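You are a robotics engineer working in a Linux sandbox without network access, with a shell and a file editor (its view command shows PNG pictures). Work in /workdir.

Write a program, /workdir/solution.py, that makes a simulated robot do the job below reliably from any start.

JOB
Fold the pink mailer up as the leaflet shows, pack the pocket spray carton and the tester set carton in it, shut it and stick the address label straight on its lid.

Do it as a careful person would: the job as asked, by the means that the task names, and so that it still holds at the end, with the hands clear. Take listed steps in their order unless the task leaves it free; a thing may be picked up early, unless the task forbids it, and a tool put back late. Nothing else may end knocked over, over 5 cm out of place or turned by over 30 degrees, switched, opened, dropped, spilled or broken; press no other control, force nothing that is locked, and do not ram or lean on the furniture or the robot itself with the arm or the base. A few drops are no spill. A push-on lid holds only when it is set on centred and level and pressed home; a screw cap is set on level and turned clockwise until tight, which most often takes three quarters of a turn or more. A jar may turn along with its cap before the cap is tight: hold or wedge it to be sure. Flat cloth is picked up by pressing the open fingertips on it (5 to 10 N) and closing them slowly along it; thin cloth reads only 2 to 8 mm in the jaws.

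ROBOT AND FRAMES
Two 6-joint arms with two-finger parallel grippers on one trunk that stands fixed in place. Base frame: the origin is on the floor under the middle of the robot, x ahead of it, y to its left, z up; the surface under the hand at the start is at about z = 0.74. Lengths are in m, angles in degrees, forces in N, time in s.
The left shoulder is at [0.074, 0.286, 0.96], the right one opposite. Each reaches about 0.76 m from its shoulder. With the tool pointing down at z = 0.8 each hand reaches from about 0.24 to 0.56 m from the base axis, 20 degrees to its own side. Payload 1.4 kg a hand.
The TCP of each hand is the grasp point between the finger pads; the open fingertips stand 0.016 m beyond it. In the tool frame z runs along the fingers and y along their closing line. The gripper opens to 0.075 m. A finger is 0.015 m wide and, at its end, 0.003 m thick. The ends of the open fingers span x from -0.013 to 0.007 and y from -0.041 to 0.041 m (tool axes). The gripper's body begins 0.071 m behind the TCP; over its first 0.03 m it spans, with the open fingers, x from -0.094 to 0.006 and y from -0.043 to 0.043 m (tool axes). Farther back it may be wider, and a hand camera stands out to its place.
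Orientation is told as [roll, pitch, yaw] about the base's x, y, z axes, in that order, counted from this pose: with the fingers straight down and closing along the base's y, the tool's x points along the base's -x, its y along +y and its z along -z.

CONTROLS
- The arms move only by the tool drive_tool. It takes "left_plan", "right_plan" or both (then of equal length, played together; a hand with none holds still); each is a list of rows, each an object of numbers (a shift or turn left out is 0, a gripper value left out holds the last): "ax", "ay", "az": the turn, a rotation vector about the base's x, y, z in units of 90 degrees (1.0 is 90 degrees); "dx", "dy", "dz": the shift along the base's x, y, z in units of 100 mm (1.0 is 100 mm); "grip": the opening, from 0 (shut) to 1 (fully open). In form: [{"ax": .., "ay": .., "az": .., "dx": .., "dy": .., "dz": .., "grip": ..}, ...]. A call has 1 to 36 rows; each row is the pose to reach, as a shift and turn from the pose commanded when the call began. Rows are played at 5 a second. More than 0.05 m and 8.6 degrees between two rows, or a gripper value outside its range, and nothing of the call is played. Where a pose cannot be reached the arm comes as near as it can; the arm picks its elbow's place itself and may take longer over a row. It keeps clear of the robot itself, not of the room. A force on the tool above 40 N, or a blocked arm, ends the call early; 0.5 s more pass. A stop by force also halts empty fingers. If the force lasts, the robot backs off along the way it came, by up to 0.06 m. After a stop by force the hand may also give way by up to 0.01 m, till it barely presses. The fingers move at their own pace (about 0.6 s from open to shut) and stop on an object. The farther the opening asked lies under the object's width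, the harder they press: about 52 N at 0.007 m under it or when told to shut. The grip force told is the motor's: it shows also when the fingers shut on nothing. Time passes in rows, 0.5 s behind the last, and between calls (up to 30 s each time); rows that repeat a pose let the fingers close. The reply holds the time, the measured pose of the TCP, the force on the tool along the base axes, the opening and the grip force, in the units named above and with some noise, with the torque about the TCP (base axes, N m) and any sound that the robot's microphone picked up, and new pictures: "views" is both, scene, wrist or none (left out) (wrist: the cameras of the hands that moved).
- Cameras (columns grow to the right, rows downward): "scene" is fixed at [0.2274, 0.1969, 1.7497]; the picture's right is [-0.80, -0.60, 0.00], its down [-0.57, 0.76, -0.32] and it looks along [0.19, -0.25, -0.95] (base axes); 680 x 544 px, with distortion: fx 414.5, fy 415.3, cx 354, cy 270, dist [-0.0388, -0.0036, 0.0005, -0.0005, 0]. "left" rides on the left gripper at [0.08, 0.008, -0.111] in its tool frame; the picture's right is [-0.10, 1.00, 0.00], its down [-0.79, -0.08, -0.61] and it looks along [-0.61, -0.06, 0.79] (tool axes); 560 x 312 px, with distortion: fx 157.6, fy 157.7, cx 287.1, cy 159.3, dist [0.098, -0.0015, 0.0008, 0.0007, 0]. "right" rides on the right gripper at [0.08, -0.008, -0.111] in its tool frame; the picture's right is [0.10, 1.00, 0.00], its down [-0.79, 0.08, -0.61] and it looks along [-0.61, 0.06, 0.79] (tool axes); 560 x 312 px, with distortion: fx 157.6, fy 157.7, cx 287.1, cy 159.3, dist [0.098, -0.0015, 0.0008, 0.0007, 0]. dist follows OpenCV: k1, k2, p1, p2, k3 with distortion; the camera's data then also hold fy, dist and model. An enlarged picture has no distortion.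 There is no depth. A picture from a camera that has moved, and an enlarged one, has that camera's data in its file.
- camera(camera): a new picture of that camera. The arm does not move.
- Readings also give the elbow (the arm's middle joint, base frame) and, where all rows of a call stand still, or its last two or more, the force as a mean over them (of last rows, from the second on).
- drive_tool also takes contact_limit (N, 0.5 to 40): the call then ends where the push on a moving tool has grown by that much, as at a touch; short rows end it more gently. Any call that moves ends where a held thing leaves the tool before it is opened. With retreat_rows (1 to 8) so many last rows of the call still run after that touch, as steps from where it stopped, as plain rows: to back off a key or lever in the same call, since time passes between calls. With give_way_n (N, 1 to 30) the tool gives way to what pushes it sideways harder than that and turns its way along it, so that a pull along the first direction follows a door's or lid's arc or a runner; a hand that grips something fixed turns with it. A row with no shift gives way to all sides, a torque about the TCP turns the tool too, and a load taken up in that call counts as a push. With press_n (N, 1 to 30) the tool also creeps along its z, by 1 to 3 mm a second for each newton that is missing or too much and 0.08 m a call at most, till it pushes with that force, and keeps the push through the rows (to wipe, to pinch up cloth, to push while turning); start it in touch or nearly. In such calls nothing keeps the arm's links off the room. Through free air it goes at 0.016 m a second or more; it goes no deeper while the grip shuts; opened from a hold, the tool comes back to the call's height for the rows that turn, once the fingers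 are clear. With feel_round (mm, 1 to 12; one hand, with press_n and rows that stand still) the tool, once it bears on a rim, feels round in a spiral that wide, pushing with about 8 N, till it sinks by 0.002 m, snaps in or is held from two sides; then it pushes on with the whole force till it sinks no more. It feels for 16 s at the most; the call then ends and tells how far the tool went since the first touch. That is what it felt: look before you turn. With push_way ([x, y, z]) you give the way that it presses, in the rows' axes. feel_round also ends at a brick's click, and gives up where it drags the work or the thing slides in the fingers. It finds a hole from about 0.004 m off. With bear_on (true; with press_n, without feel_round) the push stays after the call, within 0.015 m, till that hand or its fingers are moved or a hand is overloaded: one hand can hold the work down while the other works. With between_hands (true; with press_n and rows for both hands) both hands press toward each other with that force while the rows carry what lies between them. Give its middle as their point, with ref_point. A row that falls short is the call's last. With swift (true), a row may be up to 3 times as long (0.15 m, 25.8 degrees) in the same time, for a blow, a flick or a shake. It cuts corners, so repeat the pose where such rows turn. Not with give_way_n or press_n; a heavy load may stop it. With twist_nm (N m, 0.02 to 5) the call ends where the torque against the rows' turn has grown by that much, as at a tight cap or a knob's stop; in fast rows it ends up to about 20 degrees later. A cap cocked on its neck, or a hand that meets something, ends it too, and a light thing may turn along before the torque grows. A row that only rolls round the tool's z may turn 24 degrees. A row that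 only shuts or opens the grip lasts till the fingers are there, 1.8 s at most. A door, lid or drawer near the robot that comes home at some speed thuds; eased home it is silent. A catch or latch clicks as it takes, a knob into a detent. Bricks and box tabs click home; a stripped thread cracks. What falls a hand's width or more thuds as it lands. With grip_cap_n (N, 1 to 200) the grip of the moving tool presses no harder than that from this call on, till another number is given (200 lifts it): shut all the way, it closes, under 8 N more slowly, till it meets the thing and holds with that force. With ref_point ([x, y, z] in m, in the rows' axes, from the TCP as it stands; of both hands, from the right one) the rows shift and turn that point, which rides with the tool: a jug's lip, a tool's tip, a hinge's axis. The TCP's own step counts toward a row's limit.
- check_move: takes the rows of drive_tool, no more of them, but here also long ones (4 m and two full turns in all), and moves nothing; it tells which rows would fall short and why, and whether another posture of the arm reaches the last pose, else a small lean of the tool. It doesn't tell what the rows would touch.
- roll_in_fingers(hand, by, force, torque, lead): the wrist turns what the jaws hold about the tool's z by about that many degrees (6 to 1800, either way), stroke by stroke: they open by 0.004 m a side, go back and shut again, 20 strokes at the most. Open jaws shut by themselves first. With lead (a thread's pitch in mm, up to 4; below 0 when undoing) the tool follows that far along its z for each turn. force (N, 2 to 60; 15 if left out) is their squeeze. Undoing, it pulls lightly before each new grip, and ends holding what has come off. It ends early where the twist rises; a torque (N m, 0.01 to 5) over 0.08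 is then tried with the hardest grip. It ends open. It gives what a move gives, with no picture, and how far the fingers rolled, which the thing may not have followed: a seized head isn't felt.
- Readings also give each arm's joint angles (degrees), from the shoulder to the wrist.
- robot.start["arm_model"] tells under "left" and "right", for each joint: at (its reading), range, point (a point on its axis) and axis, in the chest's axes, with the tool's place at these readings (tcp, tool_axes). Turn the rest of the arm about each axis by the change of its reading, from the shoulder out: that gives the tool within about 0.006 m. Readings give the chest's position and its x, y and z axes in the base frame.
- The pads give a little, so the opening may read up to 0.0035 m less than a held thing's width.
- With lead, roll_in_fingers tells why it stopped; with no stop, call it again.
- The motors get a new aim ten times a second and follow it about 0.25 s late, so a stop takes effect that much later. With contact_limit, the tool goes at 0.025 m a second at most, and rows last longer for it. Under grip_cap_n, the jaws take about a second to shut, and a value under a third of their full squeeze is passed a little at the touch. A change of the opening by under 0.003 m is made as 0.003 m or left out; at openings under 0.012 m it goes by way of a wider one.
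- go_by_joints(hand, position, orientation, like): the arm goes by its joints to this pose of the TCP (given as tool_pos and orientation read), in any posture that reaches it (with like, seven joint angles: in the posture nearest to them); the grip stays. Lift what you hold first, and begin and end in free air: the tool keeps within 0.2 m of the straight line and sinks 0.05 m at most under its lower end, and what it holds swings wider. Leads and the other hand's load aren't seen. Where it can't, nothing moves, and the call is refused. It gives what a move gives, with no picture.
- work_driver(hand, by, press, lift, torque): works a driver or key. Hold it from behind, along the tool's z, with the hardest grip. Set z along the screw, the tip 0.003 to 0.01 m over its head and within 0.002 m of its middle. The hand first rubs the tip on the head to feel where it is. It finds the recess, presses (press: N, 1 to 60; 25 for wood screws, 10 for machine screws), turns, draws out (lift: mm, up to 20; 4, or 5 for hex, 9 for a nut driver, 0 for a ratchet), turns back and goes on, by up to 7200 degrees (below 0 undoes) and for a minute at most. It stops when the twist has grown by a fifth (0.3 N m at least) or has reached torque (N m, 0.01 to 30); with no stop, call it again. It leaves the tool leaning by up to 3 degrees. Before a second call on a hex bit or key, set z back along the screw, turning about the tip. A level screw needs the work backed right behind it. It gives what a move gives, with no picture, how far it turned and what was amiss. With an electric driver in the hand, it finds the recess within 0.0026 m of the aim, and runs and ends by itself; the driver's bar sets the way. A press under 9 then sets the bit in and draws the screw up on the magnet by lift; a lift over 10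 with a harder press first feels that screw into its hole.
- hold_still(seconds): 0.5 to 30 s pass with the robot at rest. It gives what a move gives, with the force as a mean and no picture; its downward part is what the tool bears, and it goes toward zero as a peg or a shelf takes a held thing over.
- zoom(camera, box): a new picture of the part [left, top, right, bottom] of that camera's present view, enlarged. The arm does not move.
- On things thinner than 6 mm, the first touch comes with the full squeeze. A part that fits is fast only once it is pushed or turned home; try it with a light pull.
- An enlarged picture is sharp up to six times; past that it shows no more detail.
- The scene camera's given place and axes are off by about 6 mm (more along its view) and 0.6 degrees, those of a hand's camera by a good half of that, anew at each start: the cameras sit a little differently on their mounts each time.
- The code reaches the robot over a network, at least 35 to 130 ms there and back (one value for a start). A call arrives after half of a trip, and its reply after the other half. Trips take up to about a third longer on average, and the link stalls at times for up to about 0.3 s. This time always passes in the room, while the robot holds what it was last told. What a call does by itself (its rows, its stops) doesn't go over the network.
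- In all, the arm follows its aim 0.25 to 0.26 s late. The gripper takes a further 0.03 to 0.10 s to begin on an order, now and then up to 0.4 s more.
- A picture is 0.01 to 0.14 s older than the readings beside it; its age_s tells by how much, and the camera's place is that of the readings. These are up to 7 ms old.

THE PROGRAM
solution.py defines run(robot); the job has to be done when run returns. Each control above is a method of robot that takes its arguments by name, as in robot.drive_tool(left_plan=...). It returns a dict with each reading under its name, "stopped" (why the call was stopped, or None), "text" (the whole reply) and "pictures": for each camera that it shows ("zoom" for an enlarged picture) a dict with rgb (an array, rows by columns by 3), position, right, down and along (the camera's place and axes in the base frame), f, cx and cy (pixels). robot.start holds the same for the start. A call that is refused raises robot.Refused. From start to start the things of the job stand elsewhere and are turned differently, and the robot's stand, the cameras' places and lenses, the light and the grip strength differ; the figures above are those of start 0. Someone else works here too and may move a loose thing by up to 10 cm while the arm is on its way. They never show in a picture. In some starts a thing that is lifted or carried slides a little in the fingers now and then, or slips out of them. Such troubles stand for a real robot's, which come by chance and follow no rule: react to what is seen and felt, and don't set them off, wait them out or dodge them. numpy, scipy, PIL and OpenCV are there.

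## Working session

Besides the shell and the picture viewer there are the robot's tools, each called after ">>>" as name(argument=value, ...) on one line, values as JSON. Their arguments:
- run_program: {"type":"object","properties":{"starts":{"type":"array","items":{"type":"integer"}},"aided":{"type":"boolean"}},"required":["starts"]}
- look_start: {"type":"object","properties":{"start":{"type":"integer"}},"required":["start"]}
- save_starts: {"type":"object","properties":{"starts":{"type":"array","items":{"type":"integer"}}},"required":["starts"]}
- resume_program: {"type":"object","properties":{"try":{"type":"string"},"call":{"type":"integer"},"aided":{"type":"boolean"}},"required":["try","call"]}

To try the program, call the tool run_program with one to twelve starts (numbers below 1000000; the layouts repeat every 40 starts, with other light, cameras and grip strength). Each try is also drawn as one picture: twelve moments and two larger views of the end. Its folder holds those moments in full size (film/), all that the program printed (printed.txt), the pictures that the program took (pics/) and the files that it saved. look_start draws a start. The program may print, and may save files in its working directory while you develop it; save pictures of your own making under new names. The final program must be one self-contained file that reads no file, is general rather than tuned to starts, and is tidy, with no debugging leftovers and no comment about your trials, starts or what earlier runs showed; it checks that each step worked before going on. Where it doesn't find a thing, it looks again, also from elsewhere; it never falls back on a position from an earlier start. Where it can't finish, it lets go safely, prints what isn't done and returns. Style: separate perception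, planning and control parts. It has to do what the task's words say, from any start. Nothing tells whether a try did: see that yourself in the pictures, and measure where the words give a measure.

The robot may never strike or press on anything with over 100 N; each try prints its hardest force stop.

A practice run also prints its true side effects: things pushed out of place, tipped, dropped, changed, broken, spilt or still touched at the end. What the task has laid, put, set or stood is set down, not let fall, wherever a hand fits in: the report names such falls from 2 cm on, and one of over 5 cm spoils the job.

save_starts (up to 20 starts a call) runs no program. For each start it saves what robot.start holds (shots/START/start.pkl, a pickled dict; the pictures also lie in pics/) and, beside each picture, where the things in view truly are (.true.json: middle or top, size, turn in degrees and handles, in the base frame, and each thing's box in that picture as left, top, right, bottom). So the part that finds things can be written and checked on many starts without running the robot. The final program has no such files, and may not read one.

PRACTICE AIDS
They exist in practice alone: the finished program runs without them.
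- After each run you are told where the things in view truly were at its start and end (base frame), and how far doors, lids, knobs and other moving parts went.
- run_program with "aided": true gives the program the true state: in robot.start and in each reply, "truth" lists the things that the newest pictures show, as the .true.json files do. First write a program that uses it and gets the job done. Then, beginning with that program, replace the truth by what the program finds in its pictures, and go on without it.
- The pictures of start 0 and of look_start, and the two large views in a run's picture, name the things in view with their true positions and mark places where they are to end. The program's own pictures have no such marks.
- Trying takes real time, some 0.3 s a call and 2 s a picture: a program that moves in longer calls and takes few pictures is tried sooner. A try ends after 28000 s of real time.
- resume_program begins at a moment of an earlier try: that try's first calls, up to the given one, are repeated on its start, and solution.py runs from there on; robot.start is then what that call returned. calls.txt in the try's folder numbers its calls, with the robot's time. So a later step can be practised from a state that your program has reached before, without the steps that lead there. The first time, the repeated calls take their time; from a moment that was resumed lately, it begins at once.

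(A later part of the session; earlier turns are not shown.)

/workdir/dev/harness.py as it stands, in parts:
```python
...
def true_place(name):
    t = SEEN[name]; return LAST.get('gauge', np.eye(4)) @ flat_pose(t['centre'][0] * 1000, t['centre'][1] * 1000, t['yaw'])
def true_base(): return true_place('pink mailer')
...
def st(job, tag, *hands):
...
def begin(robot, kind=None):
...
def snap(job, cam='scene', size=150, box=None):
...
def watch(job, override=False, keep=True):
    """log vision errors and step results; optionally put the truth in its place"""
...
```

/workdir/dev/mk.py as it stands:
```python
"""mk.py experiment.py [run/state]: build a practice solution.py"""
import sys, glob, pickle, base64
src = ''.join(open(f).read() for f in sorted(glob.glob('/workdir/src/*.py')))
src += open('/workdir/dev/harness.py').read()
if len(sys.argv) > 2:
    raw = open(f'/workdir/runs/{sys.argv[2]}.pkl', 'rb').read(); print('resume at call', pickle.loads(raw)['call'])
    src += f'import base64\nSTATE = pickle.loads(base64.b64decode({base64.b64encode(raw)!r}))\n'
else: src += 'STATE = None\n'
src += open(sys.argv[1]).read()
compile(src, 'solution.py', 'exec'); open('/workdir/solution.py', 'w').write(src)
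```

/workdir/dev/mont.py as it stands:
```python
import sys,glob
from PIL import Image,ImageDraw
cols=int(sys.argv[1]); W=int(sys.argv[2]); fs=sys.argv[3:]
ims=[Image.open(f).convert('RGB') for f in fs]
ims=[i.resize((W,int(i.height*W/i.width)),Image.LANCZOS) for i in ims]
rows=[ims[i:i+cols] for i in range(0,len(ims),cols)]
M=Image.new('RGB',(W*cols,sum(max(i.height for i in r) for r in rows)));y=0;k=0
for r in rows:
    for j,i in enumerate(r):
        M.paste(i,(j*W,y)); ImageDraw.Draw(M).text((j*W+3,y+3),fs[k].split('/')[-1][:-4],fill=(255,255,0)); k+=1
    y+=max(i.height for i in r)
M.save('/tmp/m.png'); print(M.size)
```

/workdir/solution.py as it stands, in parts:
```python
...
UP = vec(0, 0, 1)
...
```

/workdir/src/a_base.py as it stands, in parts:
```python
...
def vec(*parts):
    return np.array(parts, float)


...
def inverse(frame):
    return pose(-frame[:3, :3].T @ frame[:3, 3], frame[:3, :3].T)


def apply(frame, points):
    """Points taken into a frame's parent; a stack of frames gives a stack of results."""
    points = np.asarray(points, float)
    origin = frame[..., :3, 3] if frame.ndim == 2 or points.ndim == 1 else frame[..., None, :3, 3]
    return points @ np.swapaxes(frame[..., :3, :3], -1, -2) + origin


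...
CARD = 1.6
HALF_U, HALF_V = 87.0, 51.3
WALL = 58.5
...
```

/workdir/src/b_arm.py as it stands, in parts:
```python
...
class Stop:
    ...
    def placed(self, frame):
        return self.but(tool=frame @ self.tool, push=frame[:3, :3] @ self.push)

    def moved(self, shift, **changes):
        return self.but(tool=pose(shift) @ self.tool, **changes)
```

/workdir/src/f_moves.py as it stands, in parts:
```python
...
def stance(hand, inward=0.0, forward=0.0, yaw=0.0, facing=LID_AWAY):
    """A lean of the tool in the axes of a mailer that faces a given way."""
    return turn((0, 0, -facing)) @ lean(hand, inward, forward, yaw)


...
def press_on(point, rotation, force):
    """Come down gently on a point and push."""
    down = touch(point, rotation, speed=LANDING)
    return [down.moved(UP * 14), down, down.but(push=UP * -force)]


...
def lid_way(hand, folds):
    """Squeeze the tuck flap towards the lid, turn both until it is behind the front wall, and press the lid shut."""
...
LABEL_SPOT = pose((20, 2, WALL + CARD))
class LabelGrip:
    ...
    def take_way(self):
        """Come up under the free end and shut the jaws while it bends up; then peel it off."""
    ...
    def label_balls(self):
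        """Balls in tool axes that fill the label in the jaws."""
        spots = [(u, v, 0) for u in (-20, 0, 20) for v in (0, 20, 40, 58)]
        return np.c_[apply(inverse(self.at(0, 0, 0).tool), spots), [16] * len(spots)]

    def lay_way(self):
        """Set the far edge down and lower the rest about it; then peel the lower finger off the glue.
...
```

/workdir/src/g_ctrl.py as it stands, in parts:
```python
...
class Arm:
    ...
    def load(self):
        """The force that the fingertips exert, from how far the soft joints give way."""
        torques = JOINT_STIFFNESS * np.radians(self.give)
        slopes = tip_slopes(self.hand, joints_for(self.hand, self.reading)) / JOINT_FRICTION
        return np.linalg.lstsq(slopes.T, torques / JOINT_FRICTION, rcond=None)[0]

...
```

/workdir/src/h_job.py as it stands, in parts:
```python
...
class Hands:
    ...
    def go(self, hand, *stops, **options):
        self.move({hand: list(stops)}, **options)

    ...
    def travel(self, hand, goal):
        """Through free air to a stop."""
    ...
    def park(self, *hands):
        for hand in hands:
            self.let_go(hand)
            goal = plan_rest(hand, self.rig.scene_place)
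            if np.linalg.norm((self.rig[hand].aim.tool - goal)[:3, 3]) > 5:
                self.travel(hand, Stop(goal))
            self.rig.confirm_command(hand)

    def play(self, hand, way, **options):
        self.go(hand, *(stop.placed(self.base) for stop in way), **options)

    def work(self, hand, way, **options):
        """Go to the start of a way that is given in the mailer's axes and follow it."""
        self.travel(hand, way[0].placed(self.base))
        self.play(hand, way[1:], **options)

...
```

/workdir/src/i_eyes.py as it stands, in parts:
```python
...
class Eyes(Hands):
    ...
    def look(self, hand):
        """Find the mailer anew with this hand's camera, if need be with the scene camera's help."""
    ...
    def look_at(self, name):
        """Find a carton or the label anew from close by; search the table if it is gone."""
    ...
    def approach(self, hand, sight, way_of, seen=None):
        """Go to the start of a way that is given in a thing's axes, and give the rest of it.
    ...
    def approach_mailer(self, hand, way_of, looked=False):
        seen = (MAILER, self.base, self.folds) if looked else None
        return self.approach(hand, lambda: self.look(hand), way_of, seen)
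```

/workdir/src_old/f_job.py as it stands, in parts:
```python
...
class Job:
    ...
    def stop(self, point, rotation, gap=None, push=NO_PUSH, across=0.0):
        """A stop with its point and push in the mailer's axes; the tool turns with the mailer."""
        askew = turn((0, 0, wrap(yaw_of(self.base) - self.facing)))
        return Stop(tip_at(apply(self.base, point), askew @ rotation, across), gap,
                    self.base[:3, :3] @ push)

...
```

>>> resume_program(try="144_start10", call=556, aided=true)

```text
start 10: the program ran to its end; ended at 1231 s after 80 calls; force stops 0; side effects: pocket spray carton was let fall 3 cm into its place; picture: runs/149_start10/film.png
truly, at the start (base frame, m): pink mailer middle [0.519, 0.053, 0.741], turned 161.0 degrees; pocket spray carton middle [0.397, 0.32, 0.749], turned -111.0 degrees; pink mailer inside top [0.518, 0.049, 0.742], turned 161.0 degrees; tester set carton middle [0.558, 0.33, 0.748], turned -47.0 degrees; address label middle [0.433, -0.325, 0.815], turned -90.0 degrees; pink mailer right lid wing middle [0.374, -0.067, 0.741], turned to 0.0 degrees (shut 90.0, open 0.0); pink mailer right inner wall middle [0.349, 0.111, 0.741], turned to -0.0 degrees (shut 90.0, open 0.0); pink mailer right back ear middle [0.393, 0.013, 0.741], turned to 0.0 degrees (shut 90.0, open 0.0); pink mailer right wall top middle [0.378, 0.101, 0.741], turned to -0.0 degrees (shut 90.0, open 0.0); pink mailer tuck flap middle [0.443, -0.17, 0.741], turned to -0.0 degrees (shut 90.0, open 0.0); pink mailer right outer wall middle [0.409, 0.091, 0.741], turned to -0.0 degrees (shut 90.0, open 0.0); pink mailer lid middle [0.467, -0.098, 0.741], turned to -0.0 degrees (shut 90.0, open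 0.0); pink mailer right front ear middle [0.444, 0.162, 0.741], turned to -0.0 degrees (shut 90.0, open 0.0); pink mailer back wall middle [0.493, -0.023, 0.741], turned to -0.0 degrees (shut 90.0, open 0.0); label feeder middle [0.476, -0.325, 0.777], turned -90.0 degrees; pink mailer front wall middle [0.545, 0.129, 0.741], turned to 0.0 degrees (shut 90.0, open 0.0)
truly, at the end (base frame, m): pink mailer middle [0.429, 0.007, 0.741], turned -89.0 degrees; pocket spray carton middle [0.445, 0.001, 0.751], turned 92.0 degrees; tester set carton middle [0.425, 0.005, 0.769], turned -89.0 degrees; address label middle [0.433, -0.325, 0.815], turned -90.0 degrees; pink mailer tuck flap middle [0.371, 0.006, 0.854], turned to 38.6 degrees (shut 90.0, open 0.0); pink mailer lid middle [0.438, 0.007, 0.828], turned to 54.3 degrees (shut 90.0, open 0.0); pink mailer front wall middle [0.379, 0.006, 0.77], turned to 90.9 degrees (shut 90.0, open 0.0); pink mailer left lid wing middle [0.425, 0.082, 0.811], turned to 94.0 degrees (shut 90.0, open 0.0); pink mailer left wall top middle [0.428, 0.091, 0.8], turned to 84.2 degrees (shut 90.0, open 0.0); pink mailer right lid wing middle [0.427, -0.068, 0.811], turned to 96.2 degrees (shut 90.0, open 0.0); pink mailer right wall top middle [0.43, -0.078, 0.8], turned to 87.3 degrees (shut 90.0, open 0.0); pink mailer left inner wall middle [0.428, 0.088, 0.772], turned to 95.0 degrees (shut 90.0, open 0.0); pink mailer left outer wall middle [0.428, 0.094, 0.771], turned to 89.6 degrees (shut 90.0, open 0.0); pink mailer right outer wall middle [0.431, -0.081, 0.771], turned to 89.5 degrees (shut 90.0, open 0.0); pink mailer back wall middle [0.48, 0.007, 0.771], turned to 91.2 degrees (shut 90.0, open 0.0); label feeder middle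 [0.476, -0.325, 0.777], turned -90.0 degrees
truly, parts that move: pink mailer right lid wing turns from 90 (shut) to 0 (open) degrees: 0 at the start, 0 to 96.4 on the way, 96.2 at the end; pink mailer right inner wall turns from 90 (shut) to 0 (open) degrees: -0 at the start, -0 to 92 on the way, 92 at the end; pink mailer right back ear turns from 90 (shut) to 0 (open) degrees: 0 at the start, 0 to 0 on the way, 0 at the end; pink mailer right wall top turns from 90 (shut) to 0 (open) degrees: -0 at the start, -0 to 87.5 on the way, 87.3 at the end; pink mailer tuck flap turns from 90 (shut) to 0 (open) degrees: -0 at the start, -0 to 57 on the way, 38.6 at the end; pink mailer right outer wall turns from 90 (shut) to 0 (open) degrees: -0 at the start, -0 to 89.5 on the way, 89.5 at the end; pink mailer lid turns from 90 (shut) to 0 (open) degrees: -0 at the start, -0.2 to 87.9 on the way, 54.3 at the end; pink mailer right front ear turns from 90 (shut) to 0 (open) degrees: -0 at the start, -0 to -0 on the way, -0 at the end
spoil: l[-8 -51 96] lag[5 15 11] F[-1 -1 1] g60 box[1 -1 0]y2 B=91 L=63 T=44
rest: box[2 3 0]y0 L=53
54.307920579093086 46.93079933459285 (394,4,-89) <-1,-3,-1 w+108/96>
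2: l[0 -43 139] lag[-3 1 -3] F[0 2 -2] g68 box[1 3 0]y1 
3: l[0 -37 142] lag[-3 -1 -3] F[0 1 -1] g62 box[1 3 0]y1 
4: l[-2 -31 138] lag[-1 -5 -8] F[1 3 -3] g62 box[1 3 0]y1 
5: l[-3 -22 129] lag[0 -11 -11] F[1 3 -3] g58 box[2 8 0]y-0 L=56 T=47
6: l[-3 -10 120] lag[0 -15 -14] F[2 4 -3] g52 box[3 18 0]y-1 L=60
7: l[0 -2 115] lag[-3 -18 -15] F[1 3 -3] g44 box[4 29 0]y-0 L=62
8: l[1 -1 107] lag[-4 -12 -12] F[1 2 -3] g38 box[4 32 0]y-0 L=65
12: l[-1 -14 88] lag[-2 -3 -3] F[-1 0 0] g38 box[4 32 0]y-0 L=74
13: l[-2 -19 77] lag[-1 -1 -3] F[0 0 -2] g38 box[4 32 0]y-0 L=80
14: l[-9 -36 64] lag[6 10 10] F[0 1 -2] g41 box[1 29 0]y-0 L=84
15: l[-10 -45 64] lag[7 8 7] F[0 1 -3] g58 box[1 29 0]y-1 
16: l[-9 -47 60] lag[6 3 3] F[0 0 -4] g68 box[1 30 0]y-1 L=86 T=45
17: l[-9 -45 57] lag[6 -1 -4] F[1 1 -10] g70 box[1 31 0]y-1 F=91 L=88 T=34
18: l[-8 -44 57] lag[5 -1 -4] F[1 2 -14] g71 box[2 31 0]y-1 
19: l[-5 -44 57] lag[2 -1 -4] F[1 2 -4] g70 box[3 33 0]y-0 T=38
20: l[-4 -46 120] lag[1 0 3] F[-1 0 1] g70 box[3 32 0]y-0 L=54
```

```bash
cd /workdir && cat > dev/x2.py <<'E'
def run(robot):
    job = begin(robot); watch(job); OPT['stop'] = True
    hand = 'left'
    job.look(hand); job.park(hand)
    above, *down = press_on(vec(HALF_U - 3, 20, WALL + CARD), stance('right', 35, 10, 50), 10)
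    job.work('right', [above.moved(UP * 20), above, *down]); st(job, 'anchor', 'right')
    way = lid_way(hand, job.folds)
    job.travel(hand, way[0].placed(job.base))
    for k, s in enumerate(way[1:], 1):
        job.play(hand, [s], grip_cap_n=10)
        if k > 3 and k not in (9, 10, 11, 18, 19): st(job, k, hand)
        if k == 8: snap(job)
E
python dev/mk.py dev/x2.py 149_start10/h
```

```text
resume at call 576
```

>>> resume_program(try="149_start10", call=576, aided=true)

```text
start 10: the program ran to its end; ended at 1244 s after 61 calls; force stops 0; side effects: order box right side is still touched; order box right roll is still touched; pocket spray carton was let fall 3 cm into its place; picture: runs/150_start10/film.png
truly, at the start (base frame, m): pink mailer middle [0.519, 0.053, 0.741], turned 161.0 degrees; pocket spray carton middle [0.397, 0.32, 0.749], turned -111.0 degrees; pink mailer inside top [0.518, 0.049, 0.742], turned 161.0 degrees; tester set carton middle [0.558, 0.33, 0.748], turned -47.0 degrees; address label middle [0.433, -0.325, 0.815], turned -90.0 degrees; pink mailer right lid wing middle [0.374, -0.067, 0.741], turned to 0.0 degrees (shut 90.0, open 0.0); pink mailer right inner wall middle [0.349, 0.111, 0.741], turned to -0.0 degrees (shut 90.0, open 0.0); pink mailer right back ear middle [0.393, 0.013, 0.741], turned to 0.0 degrees (shut 90.0, open 0.0); pink mailer right wall top middle [0.378, 0.101, 0.741], turned to -0.0 degrees (shut 90.0, open 0.0); pink mailer tuck flap middle [0.443, -0.17, 0.741], turned to -0.0 degrees (shut 90.0, open 0.0); pink mailer right outer wall middle [0.409, 0.091, 0.741], turned to -0.0 degrees (shut 90.0, open 0.0); pink mailer lid middle [0.467, -0.098, 0.741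], turned to -0.0 degrees (shut 90.0, open 0.0); pink mailer right front ear middle [0.444, 0.162, 0.741], turned to -0.0 degrees (shut 90.0, open 0.0); pink mailer back wall middle [0.493, -0.023, 0.741], turned to -0.0 degrees (shut 90.0, open 0.0); label feeder middle [0.476, -0.325, 0.777], turned -90.0 degrees; pink mailer front wall middle [0.545, 0.129, 0.741], turned to 0.0 degrees (shut 90.0, open 0.0)
truly, at the end (base frame, m): pink mailer middle [0.413, 0.01, 0.741], turned -96.0 degrees; pocket spray carton middle [0.428, 0.003, 0.751], turned 85.0 degrees; tester set carton middle [0.409, 0.009, 0.769], turned -96.0 degrees; address label middle [0.433, -0.325, 0.815], turned -90.0 degrees; pink mailer tuck flap middle [0.355, 0.016, 0.852], turned to 43.3 degrees (shut 90.0, open 0.0); pink mailer right wall top middle [0.405, -0.074, 0.8], turned to 87.4 degrees (shut 90.0, open 0.0); pink mailer right lid wing middle [0.402, -0.064, 0.811], turned to 96.2 degrees (shut 90.0, open 0.0); pink mailer right outer wall middle [0.404, -0.077, 0.771], turned to 89.5 degrees (shut 90.0, open 0.0); pink mailer right inner wall middle [0.405, -0.071, 0.772], turned to 91.8 degrees (shut 90.0, open 0.0); pink mailer lid middle [0.422, 0.009, 0.828], turned to 54.4 degrees (shut 90.0, open 0.0); pink mailer front wall middle [0.362, 0.015, 0.77], turned to 90.8 degrees (shut 90.0, open 0.0); pink mailer back wall middle [0.463, 0.005, 0.771], turned to 91.1 degrees (shut 90.0, open 0.0); pink mailer left lid wing middle [0.417, 0.086, 0.811], turned to 94.0 degrees (shut 90.0, open 0.0); pink mailer left wall top middle [0.421, 0.094, 0.8], turned to 84.2 degrees (shut 90.0, open 0.0); pink mailer left inner wall middle [0.421, 0.091, 0.772], turned to 95.0 degrees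 (shut 90.0, open 0.0); pink mailer left outer wall middle [0.421, 0.097, 0.771], turned to 89.6 degrees (shut 90.0, open 0.0)
truly, parts that move: pink mailer right lid wing turns from 90 (shut) to 0 (open) degrees: 0 at the start, 0 to 96.4 on the way, 96.2 at the end; pink mailer right inner wall turns from 90 (shut) to 0 (open) degrees: -0 at the start, -0 to 91.8 on the way, 91.8 at the end; pink mailer right back ear turns from 90 (shut) to 0 (open) degrees: 0 at the start, 0 to 0 on the way, 0 at the end; pink mailer right wall top turns from 90 (shut) to 0 (open) degrees: -0 at the start, -0 to 87.5 on the way, 87.4 at the end; pink mailer tuck flap turns from 90 (shut) to 0 (open) degrees: -0 at the start, -0 to 57 on the way, 43.3 at the end; pink mailer right outer wall turns from 90 (shut) to 0 (open) degrees: -0 at the start, -0 to 89.6 on the way, 89.5 at the end; pink mailer lid turns from 90 (shut) to 0 (open) degrees: -0 at the start, -0.2 to 87.8 on the way, 54.4 at the end; pink mailer right front ear turns from 90 (shut) to 0 (open) degrees: -0 at the start, -0 to -0 on the way, -0 at the end
anchor: r[84 24 61] lag[0 -4 -1] F[0 -1 -10] g0 box[1 3 0]y1 
4: l[-2 -30 137] lag[-1 -6 -7] F[0 2 -2] g60 box[2 3 0]y1 
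5: l[-3 -23 127] lag[0 -10 -9] F[1 4 -2] g58 box[1 3 0]y1 L=57 T=52
6: l[-3 -15 114] lag[0 -10 -8] F[1 3 -2] g52 box[1 6 0]y-1 B=89 L=66 T=54
7: l[-6 -8 107] lag[3 -11 -7] F[1 3 -2] g43 box[0 14 0]y-6 L=70 T=50
8: l[-3 -6 102] lag[0 -7 -7] F[1 3 -2] g37 box[0 15 0]y-6 L=73 T=49
12: l[0 -11 89] lag[-3 -6 -4] F[-1 -1 0] g37 box[0 16 0]y-6 B=91 L=80
13: l[0 -15 81] lag[-3 -5 -7] F[0 0 -2] g37 box[0 16 0]y-6 L=86 T=46
14: l[-11 -38 60] lag[8 11 14] F[-1 0 -1] g43 box[0 16 0]y-6 
15: l[-10 -41 63] lag[7 4 8] F[-1 -1 -2] g58 box[0 16 0]y-7 L=85
16: l[-8 -44 59] lag[5 0 5] F[-1 -1 -2] g68 box[0 16 0]y-7 L=87 T=44
17: l[-9 -41 57] lag[6 -4 -4] F[1 0 -8] g68 box[0 16 0]y-7 T=35
20: l[-3 -44 121] lag[0 -1 2] F[-1 -1 1] g68 box[0 16 0]y-7 L=54 T=43
```

```bash
cd /workdir && grep -H "END" runs/1[2-4]*/log.txt | grep -o "runs/[0-9_a-z]*\|la([-0-9,]*)z[0-9]*" | paste - - | grep "z6[0-9]$" | sed 's/runs.//' | tr '\n' ';'; echo; grep -h "lay_label\|press_label\|take_label" runs/14[24]*/log.txt | cut -c1-150
```

```text
take_label r<0,-4,0 w-90/102> la<6,-4,0> MOVED la<6,-4,0> 
lay_label MOVED r<1,-5,0 w-90/102> 
press_label la<2,-0,1> on(15,-3,-0) la<1,-0,1> on(15,-3,-0) 
take_label r<1,-3,-0 w-90/102 w+90/102> la<6,-0,1> 
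lay_label 
press_label la<3,-1,-0> on(19,6,0) la<3,-1,-1> on(19,6,-0) 
take_label r<1,-2,-0 w-90/102> la<2,-2,-0> MOVED la<2,-2,-0> 
lay_label 
press_label la<1,1,-0> on(20,4,0) la<2,0,-0> on(20,4,0) 
take_label r<2,-4,0 w-90/102 w+90/99> la<0,-6,-1> 
lay_label 
press_label la<-0,-2,0> on(20,5,-0) la<1,-1,0> on(20,5,-0) 
take_label r<2,-3,-0 w-90/99> la<4,-4,-0> MOVED la<3,-4,0> 
lay_label 
press_label la<1,-2,-0> on(18,1,-0) la<3,-2,-0> on(18,1,-0) 
take_label r<0,-4,0 w-90/100 w+90/100> la<6,-6,1> 
lay_label MOVED r<0,-5,1 w-90/100 w+90/100> 
press_label la<5,-0,1> on(17,-7,0) la<5,-1,1> on(17,-7,0) 
take_label r<2,-3,0 w-90/102> la<2,-1,-0> 
lay_label 
press_label la<1,0,-0> on(19,3,0) la<1,-0,-0> on(19,2,0) 
take_label r<1,-4,-0 w-90/102 w+90/100> la<3,-8,-0> 
lay_label 
press_label la<3,-0,-0> on(17,-3,-0) la<3,-1,-0> on(17,-3,-0) 
take_label r<4,-0,-0 w-90/101 w+90/101> la<5,-0,-0> MOVED la<5,-1,-0> 
lay_label 
press_label la<-1,-2,0> on(25,9,1) la<1,-1,-0> on(25,9,0) 
take_label r<1,-3,-1 w-90/102 w+90/101> la<6,-4,-0> MOVED la<6,-4,-0> 
lay_label 
press_label la<1,2,-1> on(22,-1,-0) la<1,2,-1> on(22,-1,-0) 
```

```bash
cd /workdir && sed -n 1,37p src/f_places.py; sed -n 113,253p src/f_places.py
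```

```text
# ============================================================== planning: places on the table

FRONT_EARS_SPRUNG = {'front ear+': -15, 'front ear-': -15}
WALLS_UP = {'front': 88, 'back': 82, **FRONT_EARS_SPRUNG}
BASE_CORNERS = PANELS['base'].outline
BEST_SPOT = vec(400, -10)
HANDY_SPOT = vec(380, 280)


def side_folded(hand):
    side = [name + MARK[hand] for name in ('front ear', 'back ear', 'outer', 'top', 'inner')]
    return dict.fromkeys(['front', 'back', *side], 90)


TRAY = {**side_folded('right'), **side_folded('left')}
SHUT = {**TRAY, 'lid': 90, 'tuck': 90, 'wing+': 90, 'wing-': 90}


def thinned(balls, cell=16):
    return balls[np.unique(np.round(balls / cell), axis=0, return_index=True)[1]]


def shortfall(have, want, unit_of_cost):
    return (np.maximum(want - have, 0) / unit_of_cost) ** 2


def crowding(clearance):
    return shortfall(clearance, 22, 5) + shortfall(clearance, 11, 2)


def candidate_places(facing):
    return np.array([flat_pose(x, y, facing + yaw) for yaw in (0, -8, 8, -16, 16)
                     for x in range(315, 511, 15) for y in range(-180, 181, 15)])


def plan_label(table, label, bases):
    """The grip that best takes the label and lays it on the mailer at one of these poses.

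    Gives the grips with their costs at each pose."""
    options = []
    for flip in (-1, 1):
        for askew in range(-60, 61, 15):
            def taking(slope):
                grip = LabelGrip(slope, askew, flip)
                tools = label @ np.array([stop.tool for stop in grip.take_way()])
                trunk = Room('right', hand_balls(40), []).clearances(tools).min()
                return (shortfall(joint_room('right', tools).min(), 10, 2.5) + shortfall(trunk, 15, 4)
                        + ((slope - 58) / 8) ** 2 + (askew / 25) ** 2), slope

            cost, slope = min(map(taking, range(40, 76, 5)))
            options.append((cost, LabelGrip(slope, askew, flip)))
    rated = []
    for cost, grip in sorted(options, key=lambda option: option[0])[:8]:
        stage = Stage(LID_AWAY, SHUT, {'right': [stop.placed(LABEL_SPOT) for stop in grip.lay_way()]})
        rated.append((grip, cost + sum(stage.costs(bases, table, {'label': label}).values())))
    return rated


def plan_finish(table, label):
    """Which hand shuts the lid and how the label is gripped, so that one place suits both."""
    bases = candidate_places(LID_AWAY)
    shutting = {hand: lid_stage(hand).rating(bases, table, {'label': label}) + 2 * (hand == 'right')
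                for hand in HANDS}
    options = [((shutting[hand] + costs).min(), hand, grip)
               for grip, costs in plan_label(table, label, bases) for hand in HANDS]
    return min(options, key=lambda option: option[0])[1:]


def plan_slide(stage, start, goal, table, places):
    """Poses on a way over the table from start to goal that keeps the stage clear of things."""
    swing = wrap(yaw_of(goal) - yaw_of(start))
    count = int(max(abs(swing) / 8, np.linalg.norm((goal - start)[:2, 3]) / 20)) + 7
    parts = np.linspace(0, 1, count)
    yaws = yaw_of(start) + swing * np.interp(range(count), (2, count - 3), (0, 1))
    line = start[:2, 3] + parts[:, None] * (goal - start)[:2, 3]
    asides = level_grid((-135, -135), (136, 136), 15, 0).reshape(-1, 3)[:, :2]
    moves = (np.linalg.norm(asides[:, None] - asides, axis=2) / 16) ** 2
    total, came_from = np.where(asides.any(1), np.inf, 0), []
    for place, yaw in zip(line[1:], yaws[1:]):
        bases = np.repeat(flat_pose(*place, yaw)[None], len(asides), 0)
        bases[:, :2, 3] += asides
        came_from.append((total + moves).argmin(1))
        total = (total + moves).min(1) + sum(stage.costs(bases, table, places).values())
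    chosen = [len(asides) // 2]
    for step in came_from[::-1]:
        chosen.insert(0, step[chosen[0]])
    way = line + asides[chosen]
    way[1:-1] = (way[:-2] + 2 * way[1:-1] + way[2:]) / 4
    return np.array([flat_pose(*place, yaw) for place, yaw in zip(way, yaws)])


def in_the_way(name, place, swept):
    return (thing_block(name, place).distance(swept[:, :3]) - swept[:, 3]).min() < 6


def plan_parking(room, name, table, places, swept):
    """A pose for a carton clear of what will be swept, from which it can be packed later."""
    outline = np.vstack([face.edge for face in SHAPES[name].faces.values()])[::4]
    spots = np.array([flat_pose(x, y, yaw) for x in range(200, 640, 15) for y in range(-150, 450, 15)
                      for yaw in range(0, 180, 30)])
    spots = spots[table.inset(apply(spots, outline)).min(1) > 0]
    points = apply(spots, outline)
    spans, nearest = cKDTree(swept[:, :2]).query(points[..., :2], 3)
    clearance = (spans - swept[nearest, 3]).min((1, 2))
    clearance[cKDTree(swept[:, :2]).query(spots[:, :2, 3])[0] < 35] = -50
    for block in [table] + [thing_block(other, place) for other, place in places.items() if other != name]:
        clearance = np.minimum(clearance, block.distance(points).min(1) - 8)
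    merit = (np.minimum(clearance, 20) + np.minimum(clearance, 50) / 5
             + np.minimum(table.inset(points).min(1), 30) / 3
             - np.linalg.norm(spots[:, :2, 3] - HANDY_SPOT, axis=1) / 40)
    box = packed_place(name, flat_pose(*BEST_SPOT, LID_AWAY))
    for spot in spots[np.argsort(-merit)[:400]]:
        if (plan_carry(room, name, places[name], spot)[0] > 0 and plan_carry(room, name, spot, box)[0] > 0):
            return spot
    raise Failure('there is no room to put a carton aside')


def plan_nudge(room, table, top):
    """A shift that takes a carton into the open near the arm, and the tool's axes for pressing on its top."""
    def merit(shift):
        path = top + np.linspace(0.3, 1, 4)[:, None] * shift
        clearance = min(table.inset(path).min(), *(block.distance(path).min() for block in room.blocks))
        return min(clearance, 65) * 3 - np.linalg.norm((top + shift)[:2] - HANDY_SPOT)

    def ease(axes):
        tools = np.array([tip_at(top + step, axes) for step in (0, UP * 14, shift)])
        return min(12, joint_room('left', tools).min(), room.clearances(tools).min() - 5)

    shift = max((vec(*way, 0) for length in (40, 70, 100) for way in arc((0, 0), length, 0, 340, 18)), key=merit)
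    return shift, max((lean('left', 0, forward, yaw) for forward in (15, 0, 30, -15, 45, 60)
                       for yaw in (0, -30, 30, -60)), key=ease)


def pressing_tools(hand, points):
    """Tool poses for pressing on points of the table; they tilt ahead to reach far ones."""
    far = np.linalg.norm((points - SHOULDER * (1, SIDE[hand], 1))[..., :2], axis=-1)
    poses = np.array([tip_at(vec(0, 0, 0), lean(hand, 22, forward)) for forward in range(31)])
    tools = poses[np.clip((far - 400) / 6, 0, 30).astype(int)]
    tools[..., :3, 3] += points
    return tools


def plan_drag(path, table, blocks):
    """Each hand's poses as it presses on the flat blank, for as much of a path as both can follow."""
    grid = level_grid((-180, -80), (181, 241), 20, CARD + 1).reshape(-1, 3)
    ring = np.c_[arc((0, 0), 24, 0, 315, 8), np.zeros(8)]
    spots = grid[np.all([np.any([face.holds(grid + step + 0.01) for face in MAILER.faces.values()], 0)
                         for step in ring], 0)]
    points, tools, room = apply(path, spots), {}, {}
    for hand in HANDS:
        tools[hand] = pressing_tools(hand, points)
        clearances = Room(hand, hand_balls(0), blocks).clearances(tools[hand].reshape(-1, 4, 4))
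        clearance = np.minimum(clearances.min(1), clearances[:, -1] - 25)
        room[hand] = np.min([joint_room(hand, tools[hand]) - 6, clearance.reshape(points.shape[:2]) / 2 - 6,
                             table.inset(points) / 2 - 8], 0)
    beside = points[:, :, None, 1] - points[:, None, :, 1]
    ease = np.minimum(np.minimum(room['left'][:, :, None], room['right'][:, None, :]), (beside - 90) / 4)
    ease = np.minimum.accumulate(ease, 0)
    span = np.linalg.norm(spots[:, None] - spots, axis=2)
    off_centre = np.linalg.norm((spots[:, None] + spots) / 2 - (0, 41, 0), axis=2)
    steps = (ease > 0).sum(0) * (span > 150)
    score = steps + np.minimum(span, 260) / 30 - off_centre / 60 + np.clip(ease[-1], 0, 10) / 10
    pair = np.unravel_index(np.where(steps > 2, score, -99).argmax(), score.shape)
    require(steps[pair] > 2, 'the blank lies out of reach')
    return {hand: tools[hand][:steps[pair], spot] for hand, spot in zip(HANDS, pair)}


def plan_look(room, target, inward, forward=10, yaw=0):
    """A pose from which the hand's camera has a point in view, as near the given lean as there is room."""
    options = [(abs(more) / 15 + abs(ahead) / 10 + abs(distance - 115) / 25,
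                lean(room.hand, inward + more, forward + ahead, yaw), distance)
               for more in (0, -15, 15, -30) for ahead in (0, -10, 12, 24) for distance in (115, 85, 150, 200)]
    tools = np.array([tip_at(target - rotation[:, 2] * distance, rotation) for _, rotation, distance in options])
    costs = (shortfall(room.clearances(tools).min(1), 22, 4) + shortfall(joint_room(room.hand, tools), 10, 2)
             + [option[0] for option in options])
    return tools[costs.argmin()]
```

```bash
cd /workdir && ls; ls *.png dev/*.png notes* 2>/dev/null; ls -t /tmp/*.png | tail -30; python - <<'E'
import json
d=json.load(open('/workdir/shots/0/pics/000_scene.true.json')) if __import__('os').path.exists('/workdir/shots/0/pics/000_scene.true.json') else None
print([ (t['name'], [k for k in t if k not in ('name','centre','size','yaw','tilt','box')]) for t in (d['things'] if isinstance(d,dict) else d) if 'label' in t['name'] or 'inside' in t['name'] or 'leaf' in t['name']])
E
```

```text
dev
pics
runs
shots
solution.py
src
src_old
src_old2
start0
/tmp/m.png
/tmp/a.png
/tmp/rect.png
/tmp/b.png
/tmp/mont.png
[('pink mailer inside', ['top']), ('address label', ['foot_top_z'])]
```

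```bash
cd /workdir && ls -la pics | head -20; ls runs/00[2-6]*/pics | head -60
```

```text
total 8
drwxr-xr-x  2 agent agent 4096 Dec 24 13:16 .
drwxr-xr-x 10 agent agent 4096 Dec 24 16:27 ..
runs/002_start8/pics:
000_left.json
000_left.png
000_right.json
000_right.png
000_scene.json
000_scene.png
003_scene.json
003_scene.png
004_zoom.json
004_zoom.png
005_zoom.json
005_zoom.png
006_zoom.json
006_zoom.png
007_zoom.json
007_zoom.png
008_zoom.json
008_zoom.png
009_zoom.json
009_zoom.png
010_zoom.json
010_zoom.png

runs/003_start8/pics:
000_left.json
000_left.png
000_right.json
000_right.png
000_scene.json
000_scene.png
003_right.json
003_right.png

runs/004_start8/pics:
000_left.json
000_left.png
000_right.json
000_right.png
000_scene.json
000_scene.png
003_right.json
003_right.png
004_zoom.json
004_zoom.png
007_right.json
007_right.png
008_zoom.json
008_zoom.png
010_right.json
010_right.png
011_zoom.json
011_zoom.png
013_right.json
013_right.png
014_zoom.json
014_zoom.png
016_zoom.json
016_zoom.png
019_zoom.json
```

View /workdir/runs/144_start18/snaps.png

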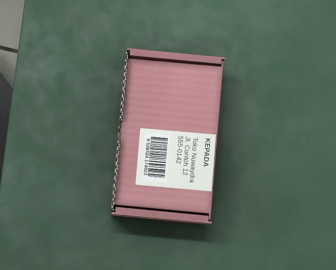

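```bash
cd /workdir && python dev/mont.py 4 280 runs/002_start8/pics/0{04,05,06,07,08,09,10}_zoom.png runs/004_start8/pics/004_zoom.png
```

```text
(1120, 448)
```

View /tmp/m.png

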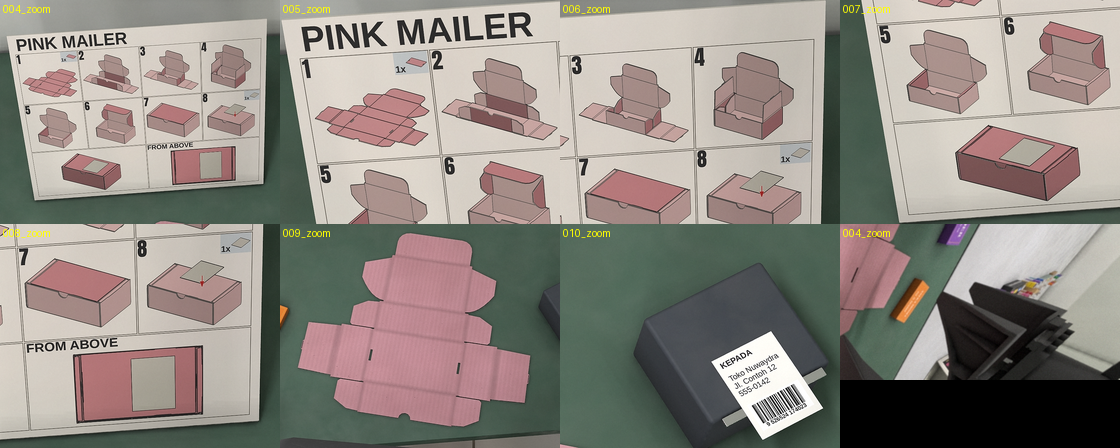

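```bash
cd /workdir && cat > dev/x2.py <<'E'
def lab(job, tag, ref):
    job.rig.robot.camera(camera='right'); job.rig.robot.camera(camera='scene')
    t = SEEN['address label']; a = job.rig['right']; inv = inverse(ref)
    c = true_place('address label')[:3, 3] + UP * (t['centre'][2] * 1000 - 740)
    print(tag, 'lab', apply(inv, c), 'size', t['size'], 'tilt', t['tilt'], 'tip', apply(inv, a.tip), 'lag', inv[:3, :3] @ a.lag, f'g{a.gap:.0f}', 'box', (inverse(job.base) @ true_base())[:2, 3])
def run(robot):
    job = begin(robot); watch(job); OPT['stop'] = True
    g = job.label_grip; print(g.slope, g.askew, g.flip)
    job.look('right')
    way = job.approach('right', lambda: job.look_at('label'), g.take_way)
    ref = way[0].tool @ inverse(g.take_way()[1].tool)
    for k, s in enumerate(way):
        job.go('right', s)
        if k in (1, 3, 4, 5, 7): lab(job, f'take{k}', ref)
    arm, way = job.rig['right'], [stop.placed(LABEL_SPOT) for stop in g.lay_way()]
    arm.cargo = g.label_balls()
    for k, s in enumerate(job.approach_mailer('right', lambda: way, True)):
        job.go('right', s)
        if k in (0, 1, 2, 4, 5, 8, 11): lab(job, f'lay{k}', true_base() @ LABEL_SPOT)
        if k in (0, 2): snap(job, size=90)
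E
python dev/mk.py dev/x2.py 144_start18/s20
```

```text
resume at call 554
```

>>> resume_program(try="144_start18", call=554, aided=true)

```text
start 18: the program ran to its end; ended at 1204 s after 68 calls; force stops 0; side effects: none; picture: runs/151_start18/film.png
truly, at the start (base frame, m): pink mailer middle [0.431, 0.048, 0.741], turned -116.0 degrees; pocket spray carton middle [0.38, 0.272, 0.749], turned -138.0 degrees; pink mailer inside top [0.434, 0.047, 0.742], turned -116.0 degrees; tester set carton middle [0.62, 0.22, 0.748], turned 113.0 degrees; address label middle [0.298, -0.241, 0.815], turned -87.0 degrees; pink mailer right inner wall middle [0.351, -0.113, 0.741], turned to -0.0 degrees (shut 90.0, open 0.0); pink mailer right wall top middle [0.365, -0.085, 0.741], turned to -0.0 degrees (shut 90.0, open 0.0); pink mailer right outer wall middle [0.379, -0.056, 0.741], turned to -0.0 degrees (shut 90.0, open 0.0); label feeder middle [0.341, -0.239, 0.777], turned -87.0 degrees; pink mailer right front ear middle [0.313, -0.012, 0.741], turned to -0.0 degrees (shut 90.0, open 0.0); pink mailer left front ear middle [0.407, 0.179, 0.741], turned to -0.0 degrees (shut 90.0, open 0.0); pink mailer right back ear middle [0.454, -0.082, 0.741], turned to 0.0 degrees (shut 90.0, open 0.0); pink mailer front wall middle [0.359, 0.084, 0.741], turned to 0.0 degrees (shut 90.0, open 0.0); pink mailer left outer wall middle [0.482, 0.153, 0.741], turned to -0.0 degrees (shut 90.0, open 0.0); pink mailer left wall top middle [0.497, 0.182, 0.741], turned to -0.0 degrees (shut 90.0, open 0.0); pink mailer left inner wall middle [0.511, 0.21, 0.741], turned to -0.0 degrees (shut 90.0, open 0.0)
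truly, at the end (base frame, m): pink mailer middle [0.403, 0.016, 0.741], turned -89.0 degrees; pocket spray carton middle [0.4, 0.008, 0.751], turned 90.0 degrees; pink mailer inside top [0.407, 0.016, 0.742], turned -89.0 degrees; tester set carton middle [0.397, 0.017, 0.769], turned 91.0 degrees; address label middle [0.298, -0.241, 0.815], turned -87.0 degrees; pink mailer lid middle [0.403, 0.016, 0.798], turned to 91.5 degrees (shut 90.0, open 0.0); pink mailer right wall top middle [0.405, -0.068, 0.8], turned to 92.4 degrees (shut 90.0, open 0.0); pink mailer front wall middle [0.351, 0.015, 0.77], turned to 89.3 degrees (shut 90.0, open 0.0); pink mailer tuck flap middle [0.354, 0.015, 0.769], turned to 88.1 degrees (shut 90.0, open 0.0); pink mailer right lid wing middle [0.405, -0.057, 0.776], turned to 101.1 degrees (shut 90.0, open 0.0); pink mailer right front ear middle [0.375, -0.069, 0.769], turned to 89.4 degrees (shut 90.0, open 0.0); pink mailer right inner wall middle [0.405, -0.065, 0.771], turned to 86.9 degrees (shut 90.0, open 0.0); pink mailer right outer wall middle [0.405, -0.071, 0.771], turned to 89.5 degrees (shut 90.0, open 0.0); pink mailer back wall middle [0.453, 0.018, 0.771], turned to 91.0 degrees (shut 90.0, open 0.0); pink mailer right back ear middle [0.433, -0.067, 0.769], turned to 89.5 degrees (shut 90.0, open 0.0); pink mailer left wall top middle [0.401, 0.101, 0.8], turned to 83.5 degrees (shut 90.0, open 0.0)
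truly, parts that move: pink mailer right inner wall turns from 90 (shut) to 0 (open) degrees: -0 at the start, -0 to 108.2 on the way, 86.9 at the end; pink mailer right wall top turns from 90 (shut) to 0 (open) degrees: -0 at the start, -0.4 to 92.7 on the way, 92.4 at the end; pink mailer right outer wall turns from 90 (shut) to 0 (open) degrees: -0 at the start, -0.1 to 90.4 on the way, 89.5 at the end; pink mailer right front ear turns from 90 (shut) to 0 (open) degrees: -0 at the start, -7.9 to 138.7 on the way, 89.4 at the end; pink mailer left front ear turns from 90 (shut) to 0 (open) degrees: -0 at the start, -7.9 to 139.7 on the way, 89.4 at the end; pink mailer right back ear turns from 90 (shut) to 0 (open) degrees: 0 at the start, -4.3 to 146.3 on the way, 89.5 at the end; pink mailer front wall turns from 90 (shut) to 0 (open) degrees: 0 at the start, 0 to 140 on the way, 89.3 at the end; pink mailer left outer wall turns from 90 (shut) to 0 (open) degrees: -0 at the start, -0 to 90.4 on the way, 89.6 at the end
70 -15 -1
take1 lab [-2.1  3.6 -8.7] size [0.06, 0.08, 0.0] tilt 0 tip [ -0.8 -21.   -7.4] lag [0.8 0.3 1.4] g36 box [-2.6  1.3]
take3 lab [-2.1  3.6 -6.7] size [0.06, 0.08, 0.0] tilt 0 tip [  1.8 -32.1  -1.1] lag [-1.8 11.7  7.1] g12 box [-2.6  1.3]
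take4 lab [-2.1  3.6 -8.7] size [0.06, 0.08, 0.0] tilt 0 tip [  1.1 -28.4   4. ] lag [-1.1  8.4  6. ] g0 box [-2.6  1.3]
take5 lab [-2.1  3.6 -8.7] size [0.06, 0.08, 0.0] tilt 0 tip [ -1.2 -15.9  22.7] lag [1.2 0.9 2.3] g0 box [-2.6  1.3]
take7 lab [-2.1  3.6 -8.7] size [0.06, 0.08, 0.0] tilt 0 tip [-0.4  0.9 83.2] lag [ 0.4 -0.9  1.8] g0 box [-2.6  1.3]
lay0 lab [ 234.4 -110.9   14.9] size [0.06, 0.08, 0.0] tilt 0 tip [-0.3 -1.7 54.9] lag [ 2.9 -0.6 -0.8] g0 box [-2.6  1.3]
lay1 lab [ 234.4 -110.9   14.9] size [0.06, 0.08, 0.0] tilt 0 tip [ 0.4 -9.7 42.2] lag [ 2.2 -0.5 -1.1] g0 box [-2.6  1.3]
lay2 lab [ 234.4 -110.9   14.9] size [0.06, 0.08, 0.0] tilt 0 tip [ -0.5 -18.1  28. ] lag [ 3.1 -1.2 -0.9] g0 box [-2.6  1.3]
lay4 lab [ 234.4 -110.9   14.9] size [0.06, 0.08, 0.0] tilt 0 tip [ -0.8 -23.9   5.4] lag [ 3.4 -1.2 -0.9] g0 box [-2.6  1.3]
lay5 lab [ 234.4 -109.9   14.9] size [0.06, 0.08, 0.0] tilt 0 tip [  0.7 -15.6  10.2] lag [1.9 0.2 1.8] g25 box [-2.6  0.3]
lay8 lab [ 234.4 -109.9   14.9] size [0.06, 0.08, 0.0] tilt 0 tip [  0.1 -15.7   0.7] lag [ 2.5 -0.4  0.9] g30 box [-2.6  0.3]
lay11 lab [ 235.1 -111.5   14.9] size [0.06, 0.08, 0.0] tilt 0 tip [  1.6 -33.9  37. ] lag [ 0.4 -0.7  5.9] g57 box [-1.4  6.2]
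```

```bash
cd /workdir && ls runs/151_start18/pics | grep right.png | tail -14 | tr '\n' ' '; python - <<'E'
import cv2, glob, numpy as np
f = sorted(glob.glob('/workdir/runs/151_start18/pics/*_right.png'))[-12:-6]
ims = [cv2.resize(cv2.imread(x)[40:220, 170:400][::-1, ::-1], None, fx=1.6, fy=1.6, interpolation=cv2.INTER_CUBIC) for x in f]
cv2.imwrite('/tmp/m.png', np.vstack([np.hstack(ims[:3]), np.hstack(ims[3:])]))
E
cat runs/151_start18/checks.txt 2>/dev/null | head -5
```

```text
628_right.png 631_right.png 635_right.png 638_right.png 641_right.png 645_right.png 649_right.png 651_right.png 655_right.png 658_right.png 663_right.png 666_right.png 671_right.png 676_right.png 
```

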